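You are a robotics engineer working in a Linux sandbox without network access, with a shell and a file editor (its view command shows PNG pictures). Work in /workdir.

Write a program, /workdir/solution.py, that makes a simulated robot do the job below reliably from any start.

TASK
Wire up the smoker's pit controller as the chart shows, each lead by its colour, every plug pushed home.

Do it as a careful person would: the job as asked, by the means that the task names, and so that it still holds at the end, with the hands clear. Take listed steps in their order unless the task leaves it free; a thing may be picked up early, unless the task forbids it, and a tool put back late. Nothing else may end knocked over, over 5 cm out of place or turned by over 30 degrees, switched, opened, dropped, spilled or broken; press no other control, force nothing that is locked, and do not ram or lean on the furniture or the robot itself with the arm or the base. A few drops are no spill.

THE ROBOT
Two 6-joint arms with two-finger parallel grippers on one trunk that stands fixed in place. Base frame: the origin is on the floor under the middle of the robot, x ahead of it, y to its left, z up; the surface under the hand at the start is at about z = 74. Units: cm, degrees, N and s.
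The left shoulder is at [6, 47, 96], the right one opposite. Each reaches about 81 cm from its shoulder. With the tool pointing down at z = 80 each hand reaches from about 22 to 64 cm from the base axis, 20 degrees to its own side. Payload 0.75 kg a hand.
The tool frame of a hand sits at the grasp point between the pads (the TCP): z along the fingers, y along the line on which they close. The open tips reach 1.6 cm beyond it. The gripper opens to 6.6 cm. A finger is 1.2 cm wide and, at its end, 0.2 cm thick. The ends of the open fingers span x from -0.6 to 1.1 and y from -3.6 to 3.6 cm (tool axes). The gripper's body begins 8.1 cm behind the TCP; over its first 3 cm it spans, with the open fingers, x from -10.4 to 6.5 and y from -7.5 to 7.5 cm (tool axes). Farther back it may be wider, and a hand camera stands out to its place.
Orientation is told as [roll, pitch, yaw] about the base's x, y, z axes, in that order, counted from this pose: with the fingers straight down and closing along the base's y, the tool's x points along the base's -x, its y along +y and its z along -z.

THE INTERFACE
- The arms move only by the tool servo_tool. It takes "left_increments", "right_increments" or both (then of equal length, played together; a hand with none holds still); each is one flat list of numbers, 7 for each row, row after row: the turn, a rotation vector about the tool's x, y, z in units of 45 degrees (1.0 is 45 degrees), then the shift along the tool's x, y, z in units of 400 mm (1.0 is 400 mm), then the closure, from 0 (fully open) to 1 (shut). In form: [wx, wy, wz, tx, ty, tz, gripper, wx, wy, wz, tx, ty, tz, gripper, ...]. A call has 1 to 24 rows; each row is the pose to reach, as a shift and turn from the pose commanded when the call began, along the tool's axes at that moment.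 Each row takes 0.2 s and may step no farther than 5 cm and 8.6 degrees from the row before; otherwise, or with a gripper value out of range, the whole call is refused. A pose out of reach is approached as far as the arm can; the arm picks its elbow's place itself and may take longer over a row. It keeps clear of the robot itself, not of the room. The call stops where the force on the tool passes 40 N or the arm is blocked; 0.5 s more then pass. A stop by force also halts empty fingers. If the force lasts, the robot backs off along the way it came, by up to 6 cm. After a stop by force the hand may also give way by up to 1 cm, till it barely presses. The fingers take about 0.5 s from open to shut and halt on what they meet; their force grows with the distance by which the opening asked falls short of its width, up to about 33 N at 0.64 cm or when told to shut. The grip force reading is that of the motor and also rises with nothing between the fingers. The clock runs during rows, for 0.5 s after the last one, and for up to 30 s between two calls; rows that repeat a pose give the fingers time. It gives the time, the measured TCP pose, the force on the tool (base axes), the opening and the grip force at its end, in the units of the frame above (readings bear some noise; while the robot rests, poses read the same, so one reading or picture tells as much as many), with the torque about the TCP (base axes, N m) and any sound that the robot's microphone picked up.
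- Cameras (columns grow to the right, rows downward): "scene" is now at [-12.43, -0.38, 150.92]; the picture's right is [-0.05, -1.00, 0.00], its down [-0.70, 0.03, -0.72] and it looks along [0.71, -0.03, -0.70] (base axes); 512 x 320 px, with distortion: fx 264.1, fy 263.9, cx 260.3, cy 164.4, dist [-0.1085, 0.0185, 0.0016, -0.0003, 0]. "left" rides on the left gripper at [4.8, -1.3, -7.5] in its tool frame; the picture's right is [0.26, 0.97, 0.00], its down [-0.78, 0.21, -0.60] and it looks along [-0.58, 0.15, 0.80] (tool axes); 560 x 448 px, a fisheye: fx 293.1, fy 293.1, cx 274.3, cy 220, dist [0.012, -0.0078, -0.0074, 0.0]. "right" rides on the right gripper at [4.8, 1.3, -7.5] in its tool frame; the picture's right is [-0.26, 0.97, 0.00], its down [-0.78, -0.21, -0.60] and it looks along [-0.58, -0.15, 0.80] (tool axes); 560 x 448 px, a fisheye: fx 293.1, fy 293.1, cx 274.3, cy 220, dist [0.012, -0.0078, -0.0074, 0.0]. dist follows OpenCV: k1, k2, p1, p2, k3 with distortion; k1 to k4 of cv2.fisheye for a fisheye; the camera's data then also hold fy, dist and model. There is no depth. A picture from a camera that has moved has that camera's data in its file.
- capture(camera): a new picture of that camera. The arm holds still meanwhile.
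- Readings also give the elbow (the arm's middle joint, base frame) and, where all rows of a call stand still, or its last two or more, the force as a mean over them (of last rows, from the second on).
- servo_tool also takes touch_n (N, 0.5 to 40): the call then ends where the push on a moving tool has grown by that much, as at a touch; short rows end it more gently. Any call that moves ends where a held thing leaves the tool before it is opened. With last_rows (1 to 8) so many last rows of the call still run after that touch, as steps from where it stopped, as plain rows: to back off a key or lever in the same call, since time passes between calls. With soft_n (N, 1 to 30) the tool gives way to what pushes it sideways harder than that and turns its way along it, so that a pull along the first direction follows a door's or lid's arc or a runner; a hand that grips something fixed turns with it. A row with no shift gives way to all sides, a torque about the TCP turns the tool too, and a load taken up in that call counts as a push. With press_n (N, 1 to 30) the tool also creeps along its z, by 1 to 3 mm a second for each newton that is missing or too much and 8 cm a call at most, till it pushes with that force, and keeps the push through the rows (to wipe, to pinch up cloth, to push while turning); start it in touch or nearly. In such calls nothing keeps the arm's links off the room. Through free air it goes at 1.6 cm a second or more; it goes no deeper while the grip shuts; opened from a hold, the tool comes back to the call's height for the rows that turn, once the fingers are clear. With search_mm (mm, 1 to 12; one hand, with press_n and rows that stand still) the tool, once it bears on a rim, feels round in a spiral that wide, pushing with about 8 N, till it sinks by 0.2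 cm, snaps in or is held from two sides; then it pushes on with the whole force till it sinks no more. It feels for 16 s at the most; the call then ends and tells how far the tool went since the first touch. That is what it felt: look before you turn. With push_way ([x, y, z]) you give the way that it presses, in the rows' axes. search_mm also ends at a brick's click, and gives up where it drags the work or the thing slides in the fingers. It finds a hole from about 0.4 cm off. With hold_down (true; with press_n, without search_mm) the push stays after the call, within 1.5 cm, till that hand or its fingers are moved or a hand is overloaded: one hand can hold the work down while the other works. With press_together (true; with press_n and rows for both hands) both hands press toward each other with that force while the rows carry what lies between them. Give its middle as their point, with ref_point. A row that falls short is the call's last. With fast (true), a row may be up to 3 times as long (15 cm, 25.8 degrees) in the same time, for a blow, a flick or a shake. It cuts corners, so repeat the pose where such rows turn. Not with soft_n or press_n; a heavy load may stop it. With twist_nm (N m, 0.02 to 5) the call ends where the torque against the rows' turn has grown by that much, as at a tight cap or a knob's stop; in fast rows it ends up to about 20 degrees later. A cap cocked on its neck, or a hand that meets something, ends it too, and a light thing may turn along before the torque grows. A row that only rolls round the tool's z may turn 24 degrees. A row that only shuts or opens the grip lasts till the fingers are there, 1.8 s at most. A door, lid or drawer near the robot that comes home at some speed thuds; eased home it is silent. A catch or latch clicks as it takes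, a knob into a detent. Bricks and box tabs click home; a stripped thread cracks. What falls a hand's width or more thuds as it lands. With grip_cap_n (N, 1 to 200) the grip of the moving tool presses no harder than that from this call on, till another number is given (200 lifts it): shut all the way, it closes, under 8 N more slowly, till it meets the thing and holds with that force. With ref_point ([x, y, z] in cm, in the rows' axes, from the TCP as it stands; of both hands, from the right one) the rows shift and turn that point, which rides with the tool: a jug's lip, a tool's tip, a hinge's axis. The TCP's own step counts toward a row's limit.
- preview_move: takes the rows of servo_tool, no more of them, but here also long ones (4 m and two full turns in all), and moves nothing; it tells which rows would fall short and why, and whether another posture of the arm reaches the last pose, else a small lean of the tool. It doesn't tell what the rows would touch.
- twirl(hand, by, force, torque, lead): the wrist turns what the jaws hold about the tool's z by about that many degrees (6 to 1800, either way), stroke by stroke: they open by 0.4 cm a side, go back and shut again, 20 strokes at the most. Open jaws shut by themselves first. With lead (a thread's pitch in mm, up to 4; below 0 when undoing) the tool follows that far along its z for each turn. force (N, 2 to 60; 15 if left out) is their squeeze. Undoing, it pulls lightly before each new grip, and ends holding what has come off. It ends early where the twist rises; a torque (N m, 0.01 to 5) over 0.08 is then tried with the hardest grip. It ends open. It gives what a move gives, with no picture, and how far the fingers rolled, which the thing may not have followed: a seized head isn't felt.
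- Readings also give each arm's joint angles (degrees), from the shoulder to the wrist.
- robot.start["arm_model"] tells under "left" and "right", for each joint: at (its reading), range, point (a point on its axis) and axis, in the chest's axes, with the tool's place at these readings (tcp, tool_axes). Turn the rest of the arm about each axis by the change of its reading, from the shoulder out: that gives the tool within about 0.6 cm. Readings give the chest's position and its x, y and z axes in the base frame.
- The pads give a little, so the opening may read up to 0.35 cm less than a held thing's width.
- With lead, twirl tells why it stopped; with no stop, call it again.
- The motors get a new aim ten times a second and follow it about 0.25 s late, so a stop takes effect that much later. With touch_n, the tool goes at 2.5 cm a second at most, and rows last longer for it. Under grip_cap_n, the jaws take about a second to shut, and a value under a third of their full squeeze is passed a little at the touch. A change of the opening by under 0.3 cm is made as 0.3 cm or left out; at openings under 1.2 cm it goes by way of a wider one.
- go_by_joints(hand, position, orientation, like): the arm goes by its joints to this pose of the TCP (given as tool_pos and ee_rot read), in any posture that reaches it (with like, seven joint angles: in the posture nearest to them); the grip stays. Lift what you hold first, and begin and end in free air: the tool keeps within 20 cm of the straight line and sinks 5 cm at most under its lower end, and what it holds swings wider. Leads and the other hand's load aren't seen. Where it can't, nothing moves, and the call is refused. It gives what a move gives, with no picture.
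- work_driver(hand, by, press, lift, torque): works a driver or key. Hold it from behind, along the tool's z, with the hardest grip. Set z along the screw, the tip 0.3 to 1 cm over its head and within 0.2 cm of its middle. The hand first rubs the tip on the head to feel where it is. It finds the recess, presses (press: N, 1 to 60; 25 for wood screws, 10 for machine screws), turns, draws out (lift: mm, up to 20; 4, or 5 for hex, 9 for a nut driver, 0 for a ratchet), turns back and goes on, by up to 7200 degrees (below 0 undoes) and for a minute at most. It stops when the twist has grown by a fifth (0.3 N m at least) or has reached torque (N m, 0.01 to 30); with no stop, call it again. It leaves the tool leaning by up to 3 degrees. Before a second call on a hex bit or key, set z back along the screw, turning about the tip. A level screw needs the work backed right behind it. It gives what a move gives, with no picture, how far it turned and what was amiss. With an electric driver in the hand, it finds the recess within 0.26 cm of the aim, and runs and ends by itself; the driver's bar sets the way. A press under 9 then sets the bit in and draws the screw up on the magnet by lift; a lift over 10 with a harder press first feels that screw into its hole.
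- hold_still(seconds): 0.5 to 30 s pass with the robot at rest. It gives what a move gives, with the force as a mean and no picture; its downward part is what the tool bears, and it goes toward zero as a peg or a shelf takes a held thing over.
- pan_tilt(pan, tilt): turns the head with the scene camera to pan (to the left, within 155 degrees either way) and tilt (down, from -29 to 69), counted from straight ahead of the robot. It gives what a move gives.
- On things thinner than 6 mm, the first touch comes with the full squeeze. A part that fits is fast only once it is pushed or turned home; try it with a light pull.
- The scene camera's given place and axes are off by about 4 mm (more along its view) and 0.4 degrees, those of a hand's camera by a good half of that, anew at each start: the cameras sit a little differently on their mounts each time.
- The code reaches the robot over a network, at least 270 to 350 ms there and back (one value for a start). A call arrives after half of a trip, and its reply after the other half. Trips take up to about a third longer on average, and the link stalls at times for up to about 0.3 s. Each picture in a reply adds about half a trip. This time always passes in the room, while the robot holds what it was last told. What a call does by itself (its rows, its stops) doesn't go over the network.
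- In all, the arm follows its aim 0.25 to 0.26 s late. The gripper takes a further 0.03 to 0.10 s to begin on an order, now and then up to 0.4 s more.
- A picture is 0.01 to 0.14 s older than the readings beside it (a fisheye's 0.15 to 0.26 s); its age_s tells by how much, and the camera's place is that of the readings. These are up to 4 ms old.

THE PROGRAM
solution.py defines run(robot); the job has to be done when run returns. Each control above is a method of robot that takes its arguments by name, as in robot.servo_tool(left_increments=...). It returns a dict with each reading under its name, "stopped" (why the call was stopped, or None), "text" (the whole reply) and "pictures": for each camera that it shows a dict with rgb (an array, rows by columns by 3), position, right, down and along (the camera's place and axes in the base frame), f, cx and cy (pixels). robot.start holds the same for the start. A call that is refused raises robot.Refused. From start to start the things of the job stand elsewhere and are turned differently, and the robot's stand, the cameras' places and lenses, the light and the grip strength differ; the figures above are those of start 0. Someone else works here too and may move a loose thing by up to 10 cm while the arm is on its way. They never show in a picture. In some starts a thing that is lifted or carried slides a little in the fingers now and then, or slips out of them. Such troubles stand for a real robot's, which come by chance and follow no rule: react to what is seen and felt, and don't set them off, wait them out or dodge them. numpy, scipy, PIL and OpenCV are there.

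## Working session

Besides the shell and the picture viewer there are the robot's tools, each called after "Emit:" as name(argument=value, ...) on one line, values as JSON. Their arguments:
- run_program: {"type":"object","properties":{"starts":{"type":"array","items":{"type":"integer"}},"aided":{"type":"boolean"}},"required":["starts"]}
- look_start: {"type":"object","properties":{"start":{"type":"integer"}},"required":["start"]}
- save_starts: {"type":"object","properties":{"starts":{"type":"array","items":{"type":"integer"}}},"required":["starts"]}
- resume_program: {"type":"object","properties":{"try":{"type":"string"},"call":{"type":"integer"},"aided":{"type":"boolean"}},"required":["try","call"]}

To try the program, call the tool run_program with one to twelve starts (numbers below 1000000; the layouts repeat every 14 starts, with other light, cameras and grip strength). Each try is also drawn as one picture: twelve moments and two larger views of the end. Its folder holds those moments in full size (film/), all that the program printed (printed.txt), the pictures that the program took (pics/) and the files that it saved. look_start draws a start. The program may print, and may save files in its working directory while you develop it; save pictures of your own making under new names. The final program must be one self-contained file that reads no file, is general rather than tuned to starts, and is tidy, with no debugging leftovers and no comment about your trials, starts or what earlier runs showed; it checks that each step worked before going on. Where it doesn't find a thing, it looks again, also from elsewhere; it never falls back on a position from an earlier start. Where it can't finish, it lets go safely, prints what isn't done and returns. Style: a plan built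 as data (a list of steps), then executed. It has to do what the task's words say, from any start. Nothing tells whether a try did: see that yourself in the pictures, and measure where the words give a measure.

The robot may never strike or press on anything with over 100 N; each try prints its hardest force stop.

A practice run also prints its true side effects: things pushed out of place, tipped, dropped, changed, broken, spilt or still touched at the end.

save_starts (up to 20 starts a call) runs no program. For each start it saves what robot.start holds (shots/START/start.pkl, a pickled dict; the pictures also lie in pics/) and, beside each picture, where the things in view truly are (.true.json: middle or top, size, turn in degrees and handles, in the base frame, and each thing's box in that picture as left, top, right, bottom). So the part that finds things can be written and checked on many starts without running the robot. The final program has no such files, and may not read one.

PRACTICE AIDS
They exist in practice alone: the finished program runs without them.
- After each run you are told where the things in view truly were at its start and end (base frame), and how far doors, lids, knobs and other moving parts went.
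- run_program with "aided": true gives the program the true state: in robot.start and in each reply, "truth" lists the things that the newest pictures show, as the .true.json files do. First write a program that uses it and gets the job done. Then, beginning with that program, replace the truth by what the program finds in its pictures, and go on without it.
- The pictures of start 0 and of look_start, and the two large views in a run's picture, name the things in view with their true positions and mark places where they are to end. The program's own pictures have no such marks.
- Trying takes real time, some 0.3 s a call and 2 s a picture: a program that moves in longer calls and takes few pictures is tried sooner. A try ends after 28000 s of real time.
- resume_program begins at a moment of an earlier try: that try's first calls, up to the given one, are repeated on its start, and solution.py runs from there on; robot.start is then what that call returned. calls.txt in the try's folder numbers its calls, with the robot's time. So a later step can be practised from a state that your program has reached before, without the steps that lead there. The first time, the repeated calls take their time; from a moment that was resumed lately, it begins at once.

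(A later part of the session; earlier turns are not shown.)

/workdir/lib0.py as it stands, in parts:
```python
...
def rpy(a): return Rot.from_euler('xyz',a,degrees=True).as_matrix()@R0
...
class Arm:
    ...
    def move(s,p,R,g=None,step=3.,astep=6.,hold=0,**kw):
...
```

Emit:
run_program(starts=[0], aided=true)

```text
start 0: the program ran to its end; ended at 45 s after 33 calls; force stops 0; side effects: none; picture: runs/003_start0/film.png
truly, at the start (base frame, cm): yellow lead middle [34.3, 34.9, 74.3]; yellow plug middle [42.6, 45.0, 74.6], turned -62.0 degrees; yellow plug middle [47.4, 36.2, 74.6], turned -62.0 degrees; red lead middle [32.7, 5.7, 74.6]; red plug middle [42.2, 14.4, 74.6], turned -71.0 degrees; red plug middle [45.8, 5.0, 74.6], turned -72.0 degrees; blue lead middle [33.0, 5.4, 74.5]; blue plug middle [45.3, 9.3, 74.6], turned -91.0 degrees; blue plug middle [44.7, -0.7, 74.7], turned -95.0 degrees; green lead middle [30.6, -5.8, 74.3]; green plug middle [43.4, -8.3, 74.6], turned -123.0 degrees; green plug middle [38.0, -16.7, 74.6], turned -123.0 degrees; black lead middle [35.9, -23.4, 74.3]; black plug middle [49.1, -20.7, 74.6], turned -107.0 degrees; black plug middle [46.3, -30.3, 74.6], turned -107.0 degrees; wiring chart middle [78.1, 6.1, 91.8], turned -86.0 degrees
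truly, at the end (base frame, cm): yellow lead middle [34.3, 34.9, 74.3]; yellow plug middle [42.6, 45.0, 74.6], turned -62.0 degrees; yellow plug middle [47.4, 36.2, 74.6], turned -62.0 degrees; red lead middle [32.7, 5.7, 74.6]; red plug middle [42.2, 14.4, 74.6], turned -71.0 degrees; red plug middle [45.8, 5.0, 74.6], turned -72.0 degrees; blue lead middle [33.0, 5.4, 74.5]; blue plug middle [45.3, 9.3, 74.6], turned -91.0 degrees; blue plug middle [44.7, -0.7, 74.7], turned -95.0 degrees; green lead middle [30.6, -5.8, 74.3]; green plug middle [43.4, -8.3, 74.6], turned -123.0 degrees; green plug middle [38.0, -16.7, 74.6], turned -123.0 degrees; black lead middle [35.9, -23.4, 74.3]; black plug middle [49.1, -20.7, 74.6], turned -107.0 degrees; black plug middle [46.3, -30.3, 74.6], turned -107.0 degrees
0, 0.0], [0.0, 0.0, 1.0]]
head pan, tilt: [0.0, 50.0]
taken
left cmd [42. 36. 84.] [ -0. -25.   0.] got [42.04, 35.99, 84.71] [-1.0, -25.5, 1.1] F [0.3, -0.3, 4.0] q [21.6, 6.8, 0.0, 131.3, -26.3, 19.8, 45.5] None t 9.5
left cmd [48. 30. 82.] [ -0. -30.   0.] got [47.79, 30.04, 82.56] [-0.5, -30.0, 0.7] F [-6.6, 5.8, 3.4] q [28.0, 20.1, 0.0, 117.8, -42.6, 20.1, 66.1] None t 11.5
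left cmd [48. 20. 82.] [ -0. -30.   0.] got [47.84, 20.0, 82.54] [-0.3, -30.5, 0.0] F [-8.2, 7.6, 2.1] q [40.3, 27.8, 0.0, 104.1, -40.3, 30.1, 72.4] None t 13.7
left cmd [48. 10. 82.] [ -0. -30.   0.] got [48.03, 10.17, 82.46] [-0.2, -30.5, 0.3] F [-8.1, 10.1, 2.3] q [49.1, 38.6, 0.0, 83.7, -34.8, 42.1, 72.3] None t 15.9
left cmd [44.  8. 80.] [  0. -10.  -0.] got [44.08, 7.84, 80.36] [-0.2, -10.4, -0.2] F [-11.2, 10.9, 1.4] q [48.6, 44.3, 0.0, 71.9, -9.0, 57.0, 52.8] None t 18.2
left cmd [46.  2. 82.] [ -0. -35.   0.] got [46.05, 2.35, 82.4] [0.4, -34.8, 0.1] F [-7.4, 12.3, 3.0] q [57.4, 47.6, 0.0, 68.1, -38.4, 51.2, 78.8] None t 20.6
left cmd [35. 20. 92.] [ -0. -25.   0.] got [35.28, 19.73, 91.39] [0.8, -25.2, -0.4] F [6.3, -9.0, -2.6] q [52.9, 5.8, 0.0, 115.9, -28.4, 46.7, 70.3] None t 23.6
left cmd [ 30.  40. 100.] [ 0.  0. -0.] got [29.65, 39.75, 99.25] [0.2, 0.6, -0.2] F [0.5, -0.5, -6.5] q [17.0, -19.1, 0.0, 122.7, 0.0, 77.0, 16.8] None t 27.0
right cmd [ 42. -25.  84.] [  0. -25.   0.] got [41.61, -24.91, 83.98] [0.7, -24.6, -0.8] F [-6.0, -5.4, 1.4] q [38.8, 15.5, 0.0, 119.3, -31.8, 29.0, 65.2] None t 29.6
right cmd [ 48. -28.  82.] [  0. -30.   0.] got [47.43, -27.63, 82.12] [0.5, -29.5, -0.2] F [-6.4, -4.1, 3.4] q [31.3, 21.9, 0.0, 115.6, -42.2, 21.9, 68.1] None t 31.6
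right cmd [ 48. -16.  82.] [  0. -30.   0.] got [48.02, -16.13, 82.39] [0.4, -29.8, 0.0] F [-7.2, -8.0, 1.9] q [43.8, 31.9, 0.0, 96.4, -36.7, 34.6, 71.1] None t 33.6
right cmd [48. -5. 82.] [  0. -35.   0.] got [48.0, -5.05, 82.38] [0.4, -34.8, -0.1] F [-6.2, -10.3, 2.4] q [53.8, 45.0, 0.0, 73.3, -39.1, 46.4, 77.5] None t 35.8
right cmd [42. -8. 80.] [ -0. -10.  -0.] got [41.84, -7.94, 78.57] [-0.9, -9.2, 0.5] F [8.5, 10.6, -4.9] q [50.3, 44.2, 0.0, 76.0, -9.2, 54.9, 54.8] None t 38.2
right cmd [ 35. -10.  92.] [  0. -25.   0.] got [35.04, -10.05, 90.8] [-0.8, -24.3, 0.2] F [6.8, 10.3, -2.2] q [60.8, 19.7, 0.0, 96.5, -26.4, 55.0, 74.4] None t 40.7
right cmd [ 30. -40. 100.] [-0.  0. -0.] got [30.11, -39.69, 99.53] [0.7, 0.3, -0.2] F [7.3, 2.9, 0.0] q [16.3, -18.8, 0.0, 121.9, 0.8, 77.0, 16.3] None t 44.5
```

```bash
cd /workdir; ls -R runs/003_start0 | head -80; head -c 3000 runs/003_start0/printed.txt; cat runs/003_start0/calls.txt | cut -c1-200 | head -8
```

```text
runs/003_start0:
calls.txt
film
film.png
log.pkl
pics
printed.txt
solution.py

runs/003_start0/film:
00_0s.png
01_5s.png
02_7s.png
03_7s.png
04_14s.png
05_21s.png
06_24s.png
07_30s.png
08_36s.png
09_36s.png
10_41s.png
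11_45s.png

runs/003_start0/pics:
000_left.json
000_left.png
000_right.json
000_right.png
000_scene.json
000_scene.png
005_scene.json
005_scene.png
007_left.json
007_left.png
009_left.json
009_left.png
012_left.json
012_left.png
014_left.json
014_left.png
016_left.json
016_left.png
019_left.json
019_left.png
021_left.json
021_left.png
022_scene.json
022_scene.png
026_right.json
026_right.png
028_right.json
028_right.png
030_right.json
030_right.png
033_right.json
033_right.png
035_right.json
035_right.png
037_right.json
037_right.png
left cmd [ 30.  40. 100.] [-0.  0. -0.] got [29.91, 39.82, 99.85] [-0.1, 0.4, -0.3] F [8.7, -3.4, 2.9] q [16.6, -19.1, 0.0, 121.6, 0.2, 78.0, 16.2] None t 2.1
time: 2.1
left_tool_pos: [29.91, 39.82, 99.85]
left_ee_rot: [-0.1, 0.4, -0.3]
left_force: [8.7, -3.4, 2.9]
left_torque: [0.16, 0.22, 0.01]
left_opening: 6.6
left_grip_force: 0.0
left_joint angles: [16.6, -19.1, 0.0, 121.6, 0.2, 78.0, 16.2]
left_elbow: [2.01, 48.19, 126.3]
right_tool_pos: [28.02, -7.46, 107.71]
right_ee_rot: [-0.7, 0.4, 0.1]
right_force: [-0.7, -0.8, -1.3]
right_torque: [0.14, -0.06, 0.02]
right_opening: 6.6
right_grip_force: 0.0
right_joint angles: [60.9, 20.5, 0.0, 58.6, 0.0, 101.7, 60.8]
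right_elbow: [13.8, -32.89, 121.99]
left joints allow a turn about the tool's z of: [190.0, -160.0]
chest position: [-0.01, -0.01, 95.99]
chest axes: [[1.0, 0.0, 0.0], [0.0, 1.0, 0.0], [0.0, 0.0, 1.0]]
head pan, tilt: [-2.6, 44.3]
dict_keys(['stopped', 'text', 'time', 'left_tool_pos', 'left_ee_rot', 'left_force', 'left_torque', 'left_opening', 'left_grip_force', 'left_joint angles', 'left_elbow', 'right_tool_pos', 'right_ee_rot', 'right_force', 'right_torque', 'right_opening', 'right_grip_force', 'right_joint angles', 'right_elbow', "left joints allow a turn about the tool's z of", 'chest position', 'chest axes', 'head pan, tilt', 'truth', 'pictures']) dict_keys([])
right cmd [ 30. -40. 100.] [0. 0. 0.] got [29.97, -39.9, 99.68] [0.5, 0.9, 0.2] F [7.6, 3.0, 3.4] q [15.9, -18.8, 0.0, 121.6, 0.7, 77.9, 15.5] None t 5.5
time: 6.9
left_tool_pos: [29.8, 40.01, 99.73]
left_ee_rot: [-0.1, 0.4, -0.2]
left_force: [6.5, -2.8, 1.7]
left_torque: [0.08, 0.16, -0.06]
left_opening: 6.6
left_grip_force: 0.0
left_joint angles: [16.2, -19.3, 0.0, 122.0, 0.3, 77.8, 15.8]
left_elbow: [1.88, 48.19, 126.3]
right_tool_pos: [29.95, -40.0, 99.63]
right_ee_rot: [0.5, 0.9, 0.1]
right_force: [7.2, 2.8, 1.5]
right_torque: [-0.13, 0.19, -0.02]
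right_opening: 6.6
right_grip_force: 0.1
right_joint angles: [15.7, -18.8, 0.0, 121.8, 0.8, 77.8, 15.4]
right_elbow: [2.1, -48.1, 126.3]
chest position: [-0.01, -0.01, 95.99]
chest axes: [[1.0, 0.0, 0.0], [0.0, 1.0, 0.0], [0.0, 0.0, 1.0]]
head pan, tilt: [0.0, 50.0]
taken
left cmd [42. 36. 84.] [ -0. -25.   0.] got [42.04, 35.99, 84.71] [-1.0, -25.5, 1.1] F [0.3, -0.3, 4.0] q [21.6, 6.8, 0.0, 131.3, -26.3, 19.8, 45.5] None t 9.5
left cmd [48. 30. 82.] [ -0. -30.   0.] got [47.79, 30.04, 82.56] [-0.5, -30.0, 0.7] F [-6.6, 5.8, 3.4] q [28.0, 20.1, 0.0, 117.8, -42.6, 20.1, 66.1] None t 11.5
left cmd [48. 20. 82.] [ -0. -30.   0.] got [47.84, 20.0, 82.54] [-0.3, -30.5, 0.0] F [-8.2, 7.6, 2.1] q [40.3, 27.8, 0.0, 104.1, -40.3, 30.1, 72.4] None t 13.7
left cmd [48. 10. 82.] [ -0. -30.   0.] got [48.03, 10.17, 82.46] [-0.2, -30.5, 0.3] F [-8.1, 10.1, 2.3] q [49.1, 38.6, 0.0, 83.7, -34.8, 42.1, 72.3] None t 15.9
left cmd [44.  8. 80.] [  0. -10.  -0.] got [44.08, 7.84, 80.36] [-0.2, -10.4, -0.2] F [-11.2, 10.9, 1.4] q [48.6, 44.3, 0.0, 71.9, -9.0, 57.0, 52.8] None t 18.2
left cmd [46.  1 2.1 s servo_tool
2 5.5 s servo_tool
3 6.9 s pan_tilt
4 7.2 s capture
5 9.5 s servo_tool
6 9.9 s capture
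7 11.5 s servo_tool
8 11.9 s capture
```

```bash
cd /workdir; cat > mont.py <<'EOF'
import sys,cv2,numpy as np
def mont(ims,cols,out,s=1.0):
    ims=[cv2.imread(i) if isinstance(i,str) else i for i in ims]
    if s!=1: ims=[cv2.resize(i,None,fx=s,fy=s,interpolation=cv2.INTER_CUBIC if s>1 else cv2.INTER_AREA) for i in ims]
    h=max(i.shape[0] for i in ims);w=max(i.shape[1] for i in ims)
    rows=(len(ims)+cols-1)//cols
    M=np.zeros((rows*h,cols*w,3),np.uint8)
    for k,i in enumerate(ims):
        if i.ndim==2: i=cv2.cvtColor(i,cv2.COLOR_GRAY2BGR)
        M[k//cols*h:k//cols*h+i.shape[0],k%cols*w:k%cols*w+i.shape[1]]=i
    cv2.imwrite(out,M)
if __name__=='__main__':
    mont(sys.argv[4:],int(sys.argv[2]),sys.argv[1],float(sys.argv[3]))
EOF
P=runs/003_start0/pics; python3 mont.py v/a.png 3 1.2 $P/007_left.png $P/009_left.png $P/012_left.png $P/014_left.png $P/016_left.png $P/019_left.png;  python3 mont.py v/b.png 3 1.2 $P/026_right.png $P/028_right.png $P/030_right.png $P/033_right.png $P/035_right.png $P/037_right.png
```

```text
(no output)
```

View /workdir/v/a.png

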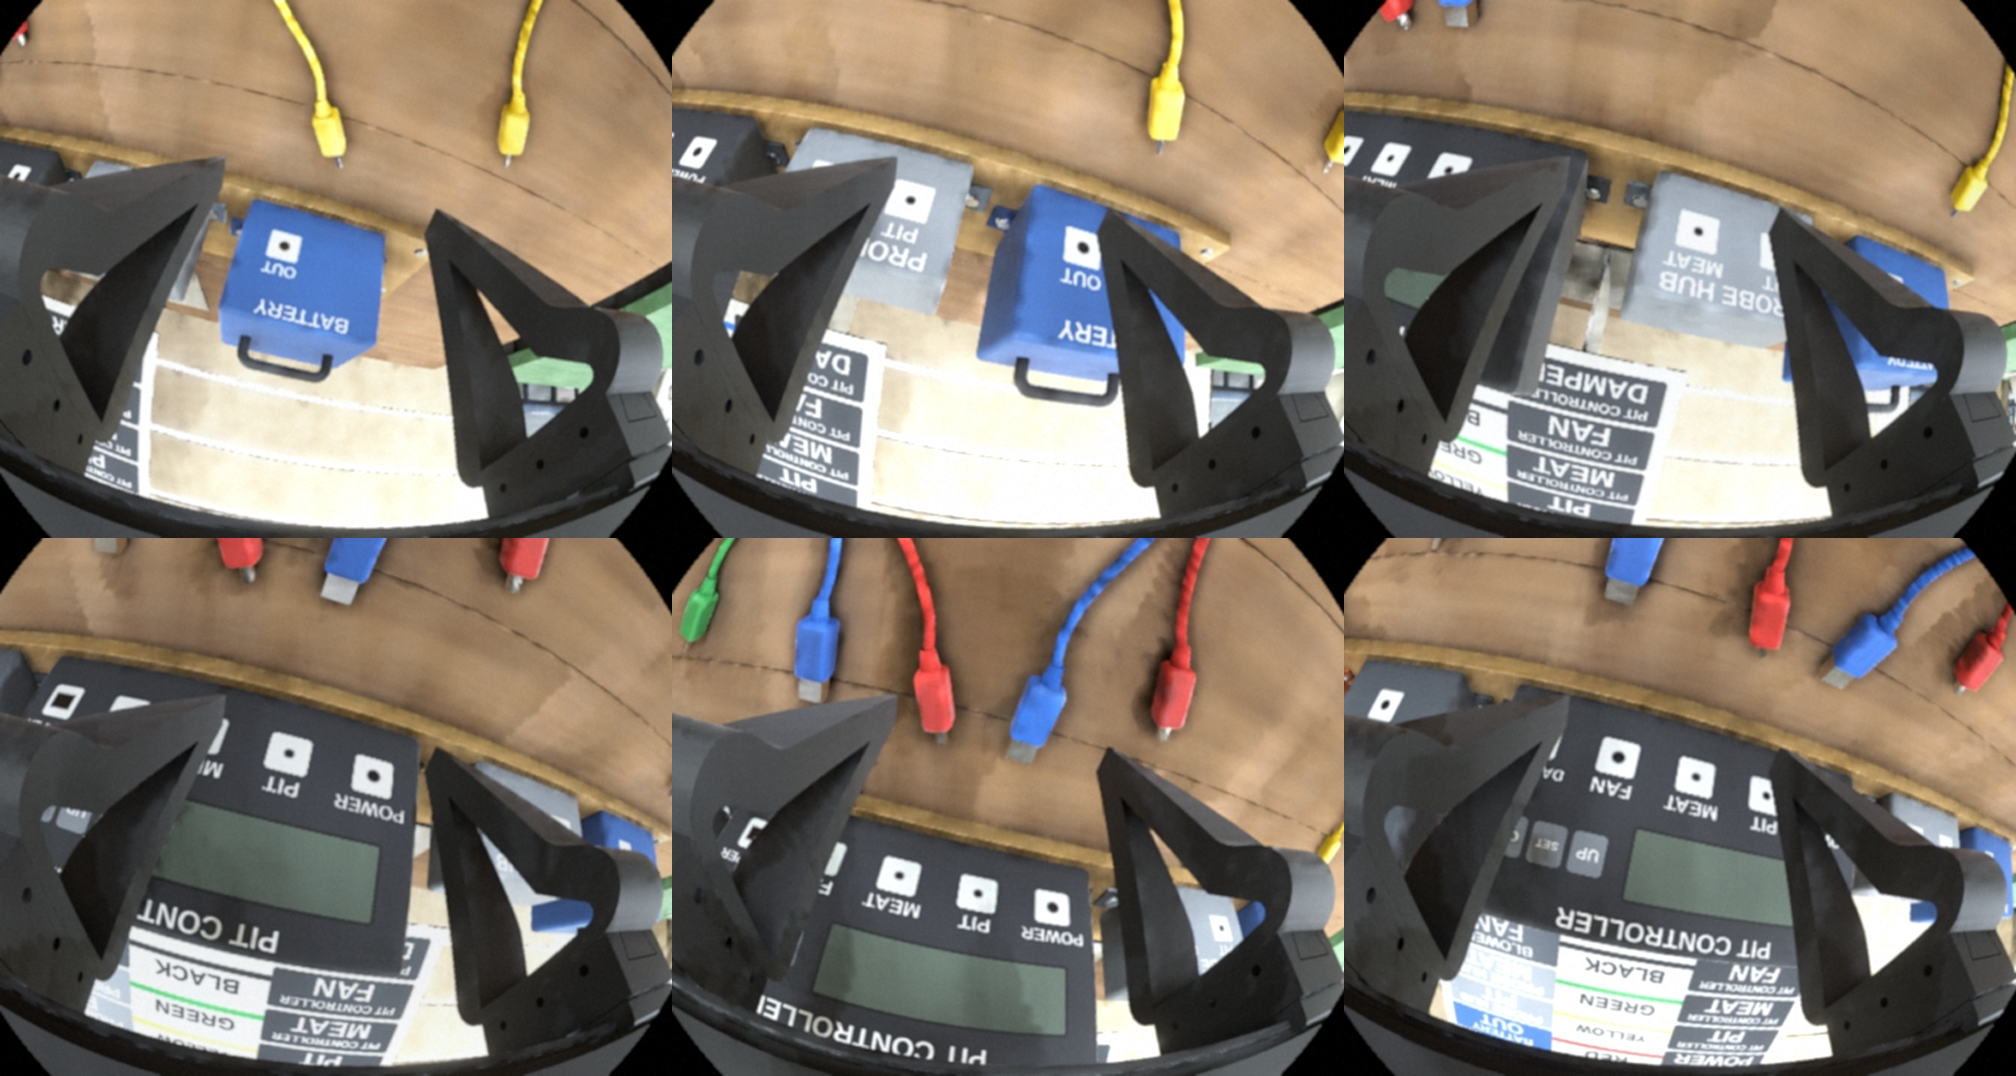

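View /workdir/v/b.png

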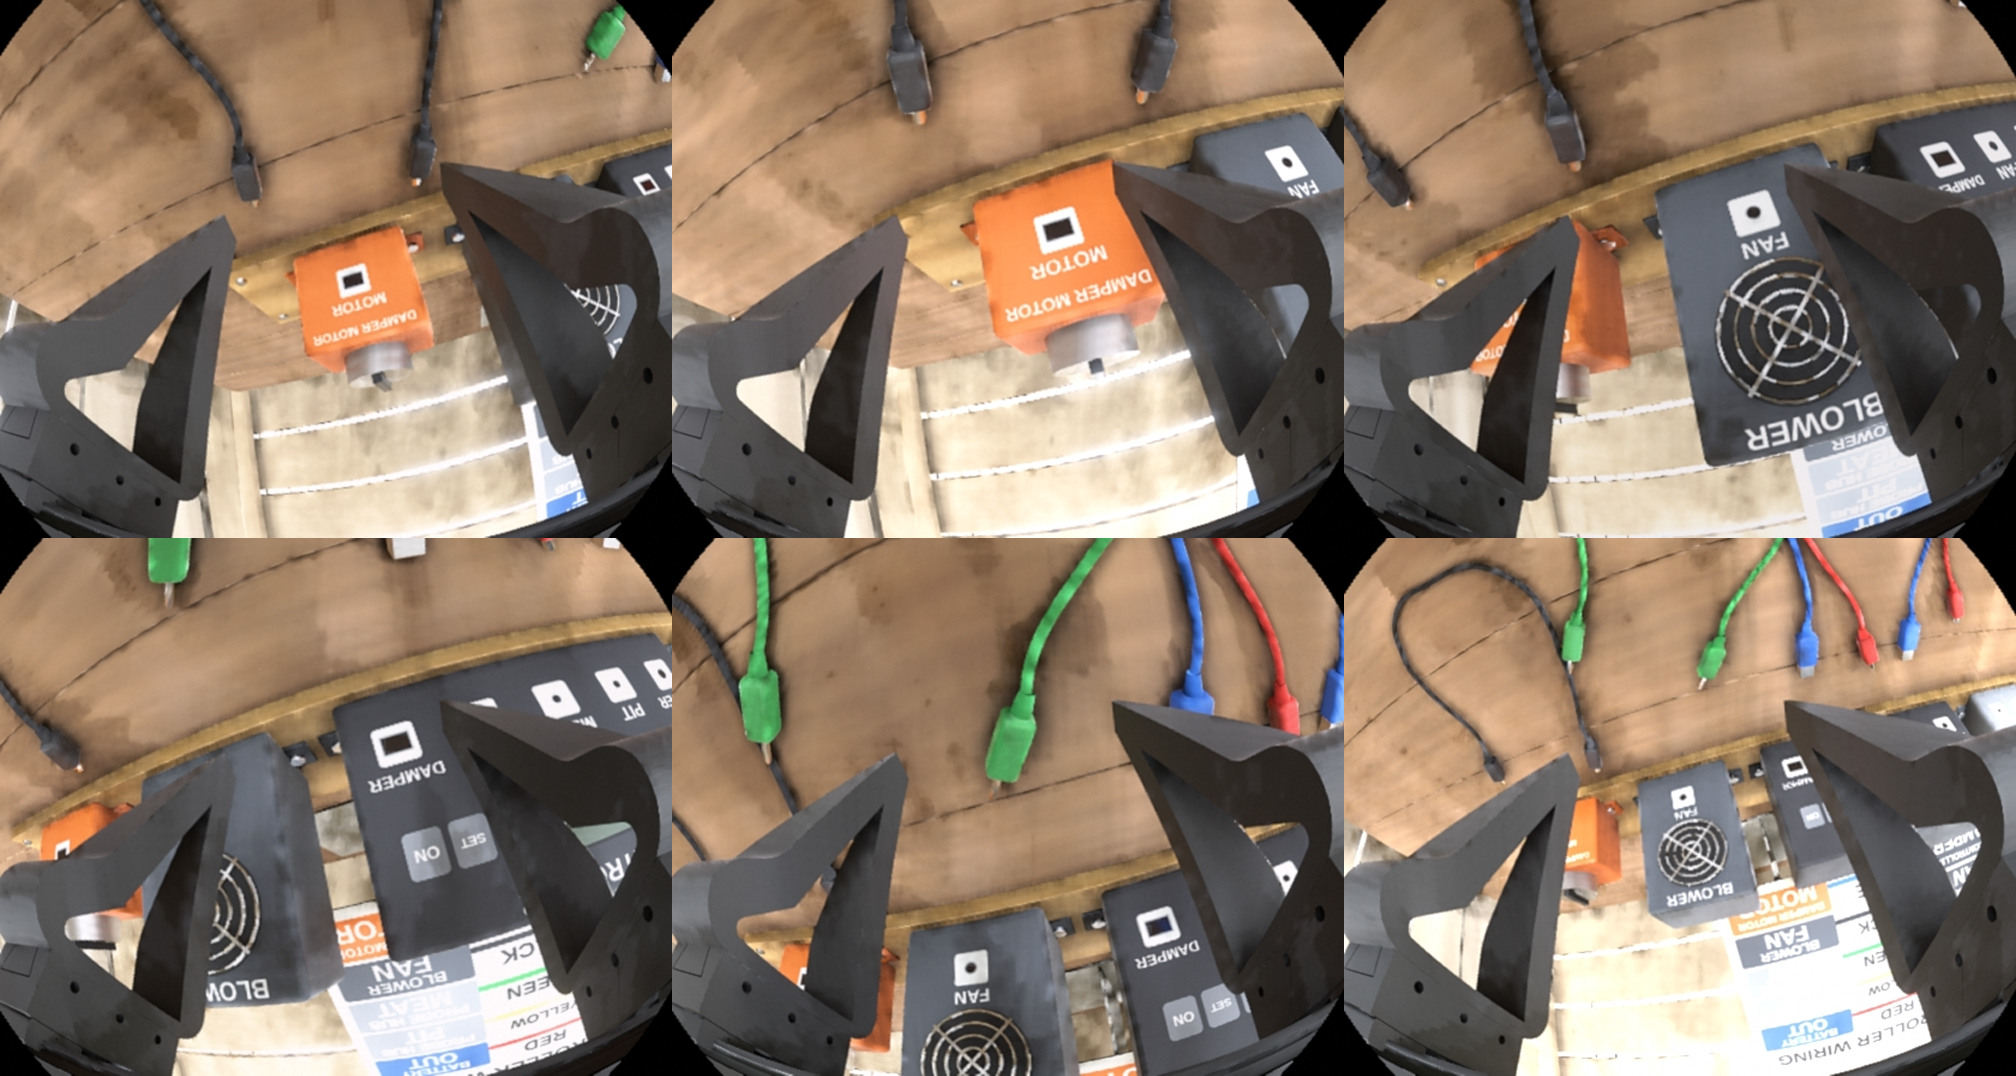

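```bash
cd /workdir; P=runs/003_start0/pics; python3 -c "
import cv2
from mont import mont
a=cv2.imread('$P/005_scene.png')[60:260,90:390]
a=cv2.resize(a,None,fx=5,fy=5,interpolation=cv2.INTER_CUBIC)
cv2.imwrite('v/a.png',a)
"; cat $P/005_scene.json
```

```text
{"position": [-12.92, 0.01, 150.11], "right": [0.0008, -1.0, 0.0], "down": [-0.7665, -0.0006, -0.6423], "along": [0.6423, 0.0005, -0.7665], "f": 264.1, "cx": 260.3, "cy": 164.4, "fy": 263.9, "dist": [-0.1085, 0.0185, 0.0016, -0.0003, 0], "model": "radial", "age_s": 0.047}
```

View /workdir/v/a.png

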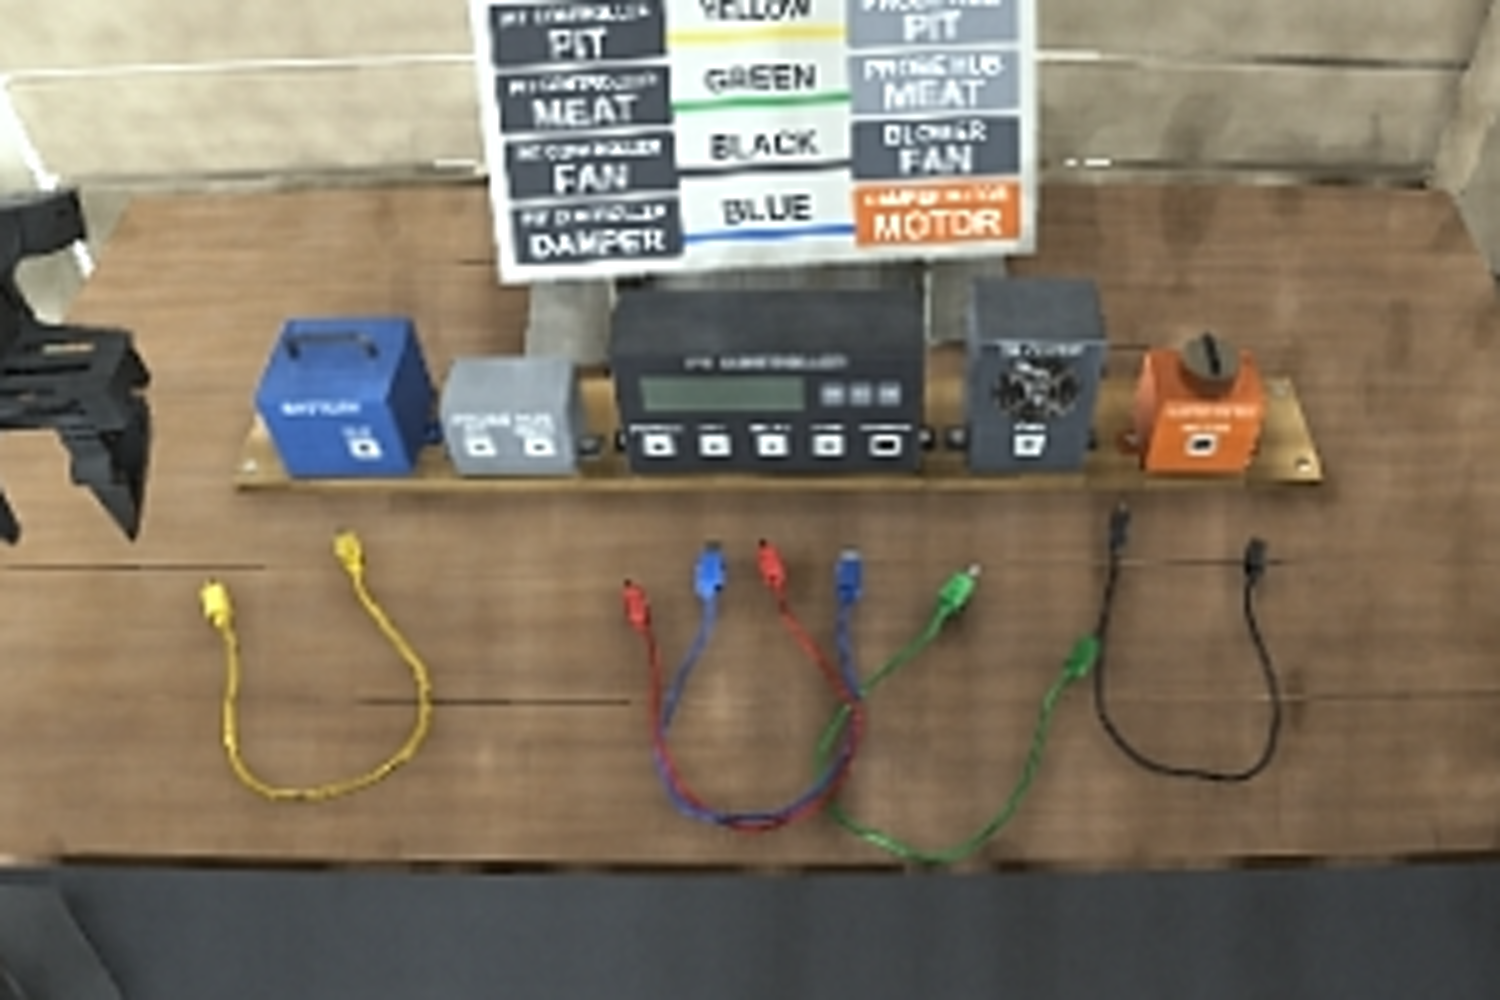

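View /workdir/runs/003_start0/film.png

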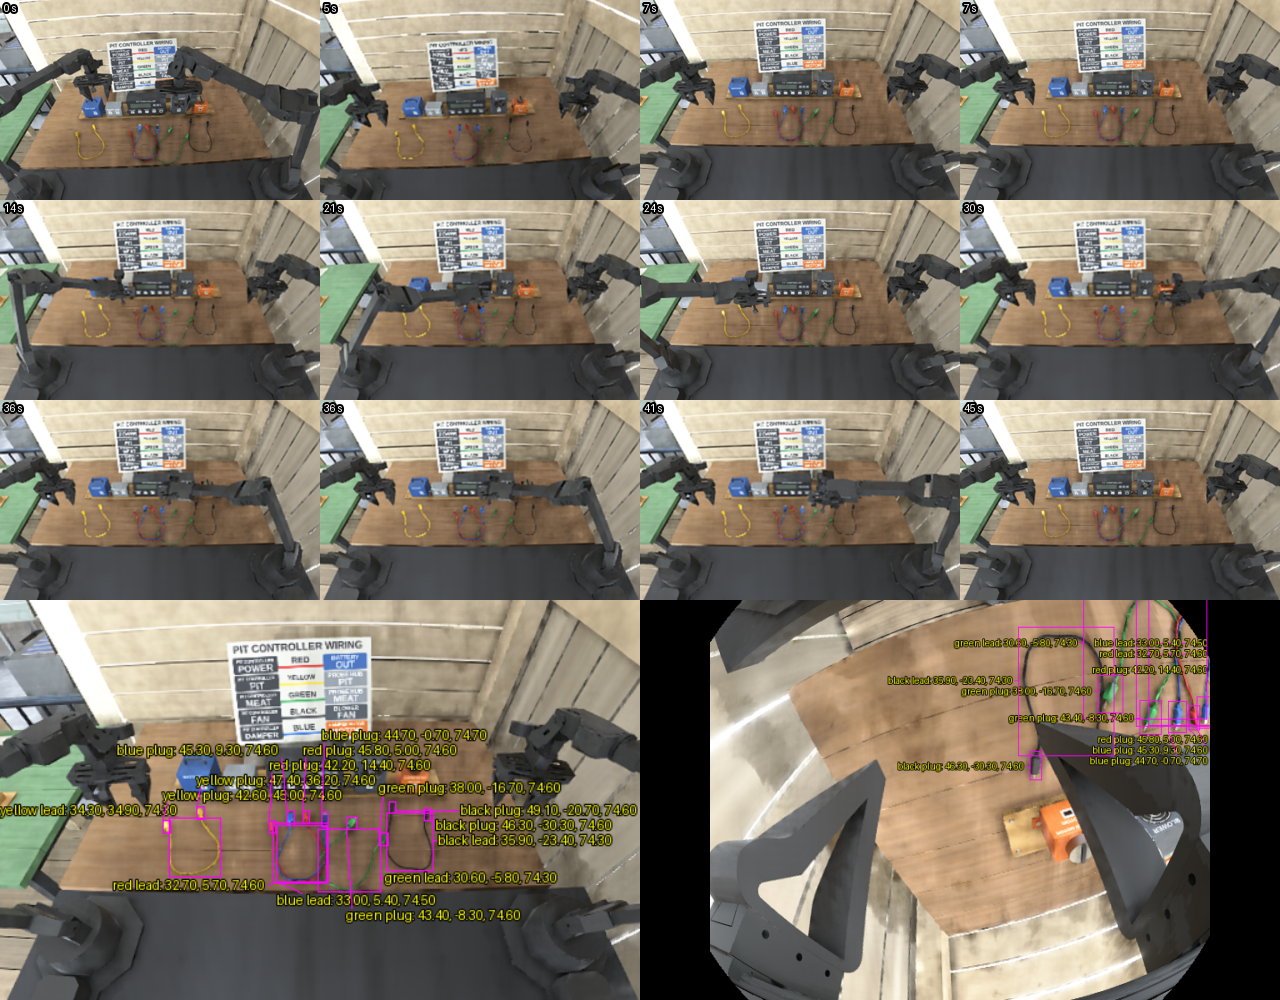

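```bash
cd /workdir; cat > geo.py <<'EOF'
import numpy as np, cv2, json, pickle
from scipy.spatial.transform import Rotation as Rot
class Cam:
    def __init__(s,pic):
        s.rgb=pic.get('rgb'); s.p=np.array(pic['position'],float)
        R=np.array([pic['right'],pic['down'],pic['along']],float).T
        u,_,vt=np.linalg.svd(R); s.R=u@vt
        s.f=np.array([pic['f'],pic['fy']]); s.c=np.array([pic['cx'],pic['cy']]); s.k=np.array(pic['dist'],float); s.fish=pic['model']=='fisheye'
    def pix(s,X):
        X=np.asarray(X,float)
        if s.fish:
            r=np.hypot(X[...,0],X[...,1])+1e-12; t=np.arctan2(r,X[...,2]); t2=t*t; k=s.k
            d=t*(1+t2*(k[0]+t2*(k[1]+t2*(k[2]+t2*k[3]))))
            return X[...,:2]*(d/r)[...,None]*s.f+s.c
        x=X[...,0]/X[...,2];y=X[...,1]/X[...,2];r2=x*x+y*y;k=s.k
        a=1+r2*(k[0]+r2*(k[1]+r2*k[4]))
        return np.stack([x*a+2*k[2]*x*y+k[3]*(r2+2*x*x),y*a+k[2]*(r2+2*y*y)+2*k[3]*x*y],-1)*s.f+s.c
    def proj(s,P,R=None,p=None):
        return s.pix((np.asarray(P,float)-(s.p if p is None else p))@(s.R if R is None else R))
    def ray(s,uv):
        q=(np.asarray(uv,float)-s.c)/s.f;k=s.k
        if s.fish:
            d=np.linalg.norm(q,axis=-1)+1e-12;t=d.copy()
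            for _ in range(10):
                t2=t*t;t=d/(1+t2*(k[0]+t2*(k[1]+t2*(k[2]+t2*k[3]))))
            return np.concatenate([q*(np.sin(t)/d)[...,None],np.cos(t)[...,None]],-1)
        x=q.copy()
        for _ in range(20):
            X=np.concatenate([x,np.ones(x.shape[:-1]+(1,))],-1); x=x+q-(s.pix(X)-s.c)/s.f
        X=np.concatenate([x,np.ones(x.shape[:-1]+(1,))],-1)
        return X/np.linalg.norm(X,axis=-1,keepdims=True)
    def onz(s,uv,z):
        d=s.ray(uv)@s.R.T
        return s.p+d*((z-s.p[2])/d[...,2])[...,None]
def load(path):
    d=json.load(open(path[:-4]+'.json')); d['rgb']=cv2.imread(path)[...,::-1].copy(); return d
EOF
python3 -c "
from geo import *
c=Cam(load('runs/003_start0/pics/005_scene.png'))
def u(x,y): return np.array([90+(x+.5)/5-.5,60+(y+.5)/5-.5])
for z in (74,75.2): print(c.onz(u(238,490),z),c.onz(u(1322,484),z))
for x in (365,480,540,658,714,771,828,885,1028,1201):
    print(x,[c.onz(u(x,445),z).round(1) for z in (77.5,78,78.5)])
for n,(x,y) in dict(y1=(215,602),y2=(349,552),r=(637,605),g=(957,592),b=(1255,560)).items(): print(n,c.onz(u(x,y),74.9))
print(c.onz(u(100,860),74),c.onz(u(1400,858),74))
"
python3 -c "
import cv2
from mont import mont
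P='runs/003_start0/pics/'
mont([cv2.imread(P+'014_left.png')[110:260,200:350],cv2.imread(P+'033_right.png')[100:250,260:410],cv2.imread(P+'016_left.png')[60:210,220:370],cv2.imread(P+'035_right.png')[80:230,200:350]],4,'v/a.png',3.3)"
```

```text
[54.36622223 48.54819304 74.        ] [ 55.00455385 -36.62864711  74.        ]
[53.30534368 47.78290816 75.2       ] [ 53.93361095 -36.05097826  75.2       ]
365 [array([55.8, 37.6, 77.5]), array([55.4, 37.3, 78. ]), array([54.9, 37.1, 78.5])]
480 [array([55.8, 28.5, 77.5]), array([55.3, 28.4, 78. ]), array([54.8, 28.2, 78.5])]
540 [array([55.8, 23.9, 77.5]), array([55.3, 23.7, 78. ]), array([54.8, 23.6, 78.5])]
658 [array([55.7, 14.9, 77.5]), array([55.3, 14.8, 78. ]), array([54.8, 14.7, 78.5])]
714 [array([55.7, 10.6, 77.5]), array([55.3, 10.5, 78. ]), array([54.8, 10.5, 78.5])]
771 [array([55.7,  6.3, 77.5]), array([55.2,  6.3, 78. ]), array([54.8,  6.2, 78.5])]
828 [array([55.7,  2. , 77.5]), array([55.2,  2. , 78. ]), array([54.8,  2. , 78.5])]
885 [array([55.7, -2.3, 77.5]), array([55.3, -2.3, 78. ]), array([54.8, -2.3, 78.5])]
1028 [array([ 55.8, -13.2,  77.5]), array([ 55.3, -13.1,  78. ]), array([ 54.8, -13. ,  78.5])]
1201 [array([ 55.8, -26.4,  77.5]), array([ 55.3, -26.2,  78. ]), array([ 54.9, -26.1,  78.5])]
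y1 [42.72440641 46.39225033 74.9       ]
y2 [47.39314027 37.47043297 74.9       ]
r [42.60093584 15.39858635 74.9       ]
g [43.78131256 -7.32409912 74.9       ]
b [ 46.69612902 -29.41291694  74.9       ]
[22.72920451 48.40257837 74.        ] [ 23.29250591 -34.59992638  74.        ]
```

View /workdir/v/a.png

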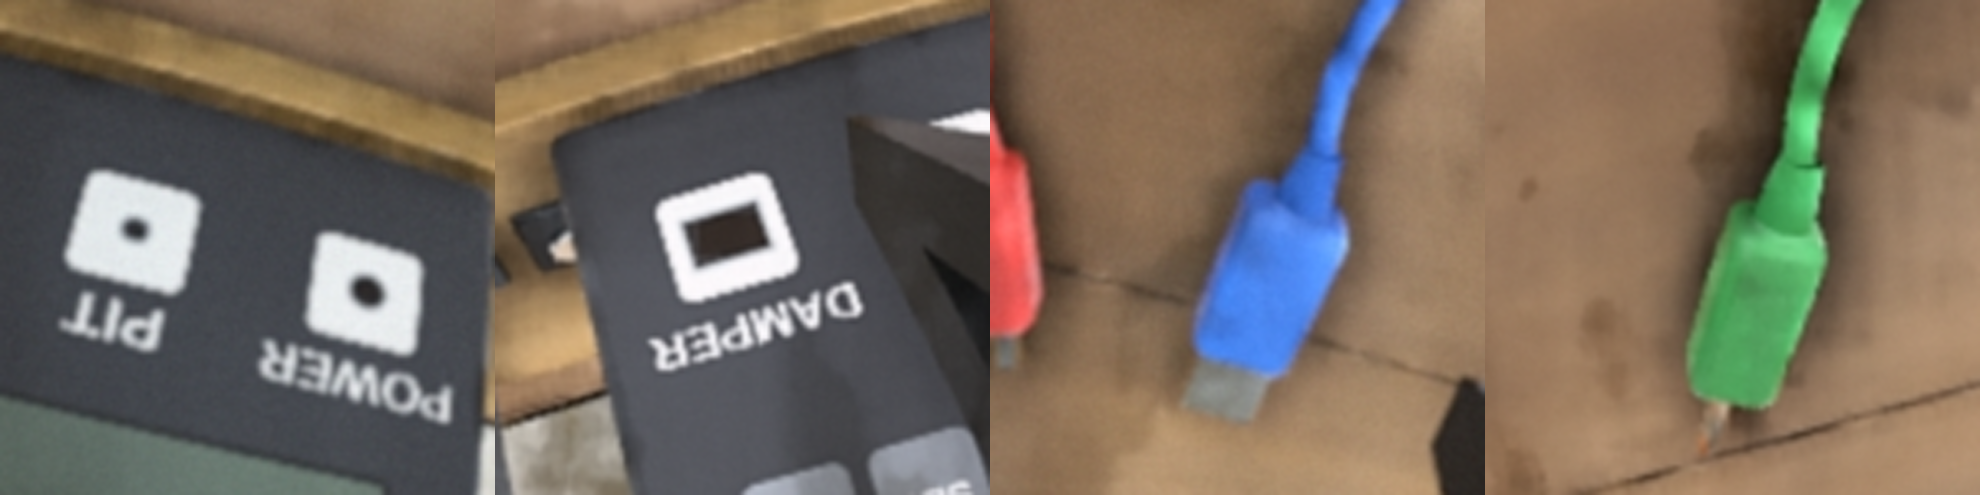

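```bash
cd /workdir; cat lib0.py > solution.py; cat >> solution.py <<'EOF'
def run(robot):
    L=Arm(robot,'left');Rr=Arm(robot,'right')
    log=[]
    def cap(c):
        o=robot.capture(camera=c); log.append(o); return o
    L.move([30,40,100],rpy([0,0,0]))
    Rr.move([30,-40,100],rpy([0,0,0]))
    for y in (36,26,16,8):
        for p,a in [([50,y,81],[0,-28,0]),([42,y-3,82],[0,-25,10]),([38,y+3,86],[0,-20,-15])]:
            L.move(p,rpy(a),g=0,hold=2); cap('left')
    L.move([30,40,100],rpy([0,0,0]))
    for y in (-26,-14,-3):
        for p,a in [([50,y,81],[0,-30,0]),([42,y-3,82],[0,-25,10]),([38,y+3,86],[0,-20,-15])]:
            Rr.move(p,rpy(a),g=0,hold=2); cap('right')
    Rr.move([30,-40,100],rpy([0,0,0]))
    R=rpy([0,-25,18])
    P=np.array([45.8,5.0,74.65])
    L.move(P+[0,0,8],R,g=0.4,hold=2); cap('left')
    L.move(P+[0,0,4],R,g=0.4,hold=2); cap('left')
    o=L.move(P+[-.5,0,0.5],R,g=0.4,hold=0,step=.5,touch_n=4); print(o['text']); cap('left')
    L.p=np.array(o['left_tool_pos']);
    o=L.move(L.p,L.R,g=1,hold=3); print(o['text']); cap('left')
    L.move(L.p+[0,0,4],R,g=1,hold=2); cap('left')
    L.move([48,14,80],rpy([0,-25,0]),g=1,hold=2); cap('left')
    L.move([50,14,78],rpy([0,-25,0]),g=1,hold=2); cap('left')
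    Rr.move([40,-10,85],rpy([0,-30,60]),g=0,hold=2); cap('right')
    Rr.move([44,-4,82],rpy([0,-30,75]),g=0,hold=2); cap('right')
    pickle.dump(log,open('log.pkl','wb'))
EOF
```

```text
(no output)
```

Emit:
run_program(starts=[0], aided=true)

```text
start 0: the program ran to its end; ended at 96 s after 64 calls; force stops 0; side effects: none; picture: runs/004_start0/film.png
truly, at the start (base frame, cm): yellow lead middle [34.3, 34.9, 74.3]; yellow plug middle [42.6, 45.0, 74.6], turned -62.0 degrees; yellow plug middle [47.4, 36.2, 74.6], turned -62.0 degrees; red lead middle [32.7, 5.7, 74.6]; red plug middle [42.2, 14.4, 74.6], turned -71.0 degrees; red plug middle [45.8, 5.0, 74.6], turned -72.0 degrees; blue lead middle [33.0, 5.4, 74.5]; blue plug middle [45.3, 9.3, 74.6], turned -91.0 degrees; blue plug middle [44.7, -0.7, 74.7], turned -95.0 degrees; green lead middle [30.6, -5.8, 74.3]; green plug middle [43.4, -8.3, 74.6], turned -123.0 degrees; green plug middle [38.0, -16.7, 74.6], turned -123.0 degrees; black lead middle [35.9, -23.4, 74.3]; black plug middle [49.1, -20.7, 74.6], turned -107.0 degrees; black plug middle [46.3, -30.3, 74.6], turned -107.0 degrees; wiring chart middle [78.1, 6.1, 91.8], turned -86.0 degrees
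truly, at the end (base frame, cm): yellow lead middle [34.3, 34.9, 74.3]; yellow plug middle [42.6, 45.0, 74.6], turned -62.0 degrees; yellow plug middle [47.4, 36.2, 74.6], turned -62.0 degrees; red lead middle [32.7, 5.7, 74.6]; red plug middle [42.2, 14.4, 74.6], turned -71.0 degrees; red plug middle [45.8, 5.0, 74.6], turned -72.0 degrees; blue lead middle [33.0, 5.4, 74.5]; blue plug middle [45.3, 9.3, 74.6], turned -91.0 degrees; blue plug middle [44.7, -0.7, 74.7], turned -95.0 degrees; green lead middle [30.6, -5.8, 74.3]; green plug middle [43.4, -8.3, 74.6], turned -123.0 degrees; green plug middle [38.0, -16.7, 74.6], turned -123.0 degrees; black lead middle [35.9, -23.4, 74.3]; black plug middle [49.1, -20.7, 74.6], turned -107.0 degrees; black plug middle [46.3, -30.3, 74.6], turned -107.0 degrees; wiring chart middle [78.1, 6.1, 91.8], turned -86.0 degrees
.7, 0.0, 62.2, -27.8, 60.8, 85.1]
left_elbow: [22.01, 24.72, 109.4]
right_tool_pos: [30.05, -39.84, 99.57]
right_ee_rot: [0.8, 0.6, 0.0]
right_force: [-1.5, 0.7, 0.8]
right_torque: [-0.04, -0.03, 0.0]
right_opening: 6.6
right_grip_force: 0.1
right_joint angles: [15.8, -18.7, 0.0, 121.8, 1.0, 77.4, 15.6]
right_elbow: [2.2, -48.09, 126.3]
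left joints allow a turn about the tool's z of: [260.0, -90.0]
chest position: [-0.01, -0.01, 95.99]
chest axes: [[1.0, 0.0, 0.0], [0.0, 1.0, 0.0], [0.0, 0.0, 1.0]]
head pan, tilt: [-2.6, 44.3]
stopped in row 3 (left hand): the force on the tool changed by as much as was asked; the commanded pose now lies on the row's line, as far along as the tool got
left cmd [45.83  5.34 78.69] [  0. -25.  18.] got [45.75, 5.33, 78.83] [0.9, -24.8, 17.7] F [-4.8, 7.4, -1.4] q [54.4, 52.7, 0.0, 61.8, -27.4, 61.4, 84.8] None t 82.4
time: 82.4
left_tool_pos: [45.75, 5.33, 78.83]
left_ee_rot: [0.9, -24.8, 17.7]
left_force: [-4.8, 7.4, -1.4]
left_mean force: [-5.73, 8.27, -1.31]
left_torque: [-0.24, -0.08, -0.1]
left_opening: 0.0
left_grip_force: 26.2
left_joint angles: [54.4, 52.7, 0.0, 61.8, -27.4, 61.4, 84.8]
left_elbow: [22.01, 24.72, 109.4]
right_tool_pos: [30.05, -39.84, 99.56]
right_ee_rot: [0.8, 0.6, -0.1]
right_force: [0.0, 0.4, 0.2]
right_mean force: [-0.14, 0.71, 0.32]
right_torque: [-0.05, -0.03, 0.02]
right_opening: 6.6
right_grip_force: 0.1
right_joint angles: [15.8, -18.7, 0.0, 121.8, 1.0, 77.4, 15.6]
right_elbow: [2.2, -48.09, 126.3]
left joints allow a turn about the tool's z of: [260.0, -90.0]
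chest position: [-0.01, -0.01, 95.99]
chest axes: [[1.0, 0.0, 0.0], [0.0, 1.0, 0.0], [0.0, 0.0, 1.0]]
head pan, tilt: [-2.6, 44.3]
left cmd [45.83  5.34 82.69] [  0. -25.  18.] got [45.58, 5.64, 81.5] [2.4, -24.6, 17.1] F [-0.5, 0.3, -5.8] q [54.4, 50.3, 0.0, 61.0, -26.6, 65.4, 82.5] None t 84.5
left cmd [48. 14. 80.] [  0. -25.  -0.] got [47.61, 13.73, 79.47] [1.2, -24.1, -0.1] F [9.6, -12.1, -6.5] q [45.2, 38.8, 0.0, 88.0, -28.1, 40.1, 64.9] None t 87.1
left cmd [50. 14. 78.] [  0. -25.   0.] got [49.76, 13.79, 79.18] [0.1, -25.3, 0.2] F [-9.4, 7.9, 3.5] q [43.4, 40.9, 0.0, 84.9, -28.1, 39.0, 63.3] None t 89.0
right cmd [ 40. -10.  85.] [ -0. -30.  60.] got [39.8, -10.03, 84.72] [0.9, -29.6, 59.3] F [-6.1, -5.8, 3.5] q [44.3, 23.5, 0.0, 106.0, 21.1, 23.4, -32.7] None t 93.2
right cmd [44. -4. 82.] [ -0. -30.  75.] got [43.7, -4.06, 81.75] [0.9, -30.0, 74.6] F [-9.0, -7.5, 3.3] q [43.2, 38.9, 0.0, 84.5, 29.0, 34.3, -52.6] None t 95.5
```

```bash
cd /workdir; P=runs/004_start0/pics; F=$(ls $P/*left.png $P/*right.png | sort | tail -9); echo $F; python3 mont.py v/a.png 3 1.0 $F
```

```text
runs/004_start0/pics/061_left.png runs/004_start0/pics/063_left.png runs/004_start0/pics/065_left.png runs/004_start0/pics/068_left.png runs/004_start0/pics/070_left.png runs/004_start0/pics/072_left.png runs/004_start0/pics/075_left.png runs/004_start0/pics/078_right.png runs/004_start0/pics/080_right.png
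```

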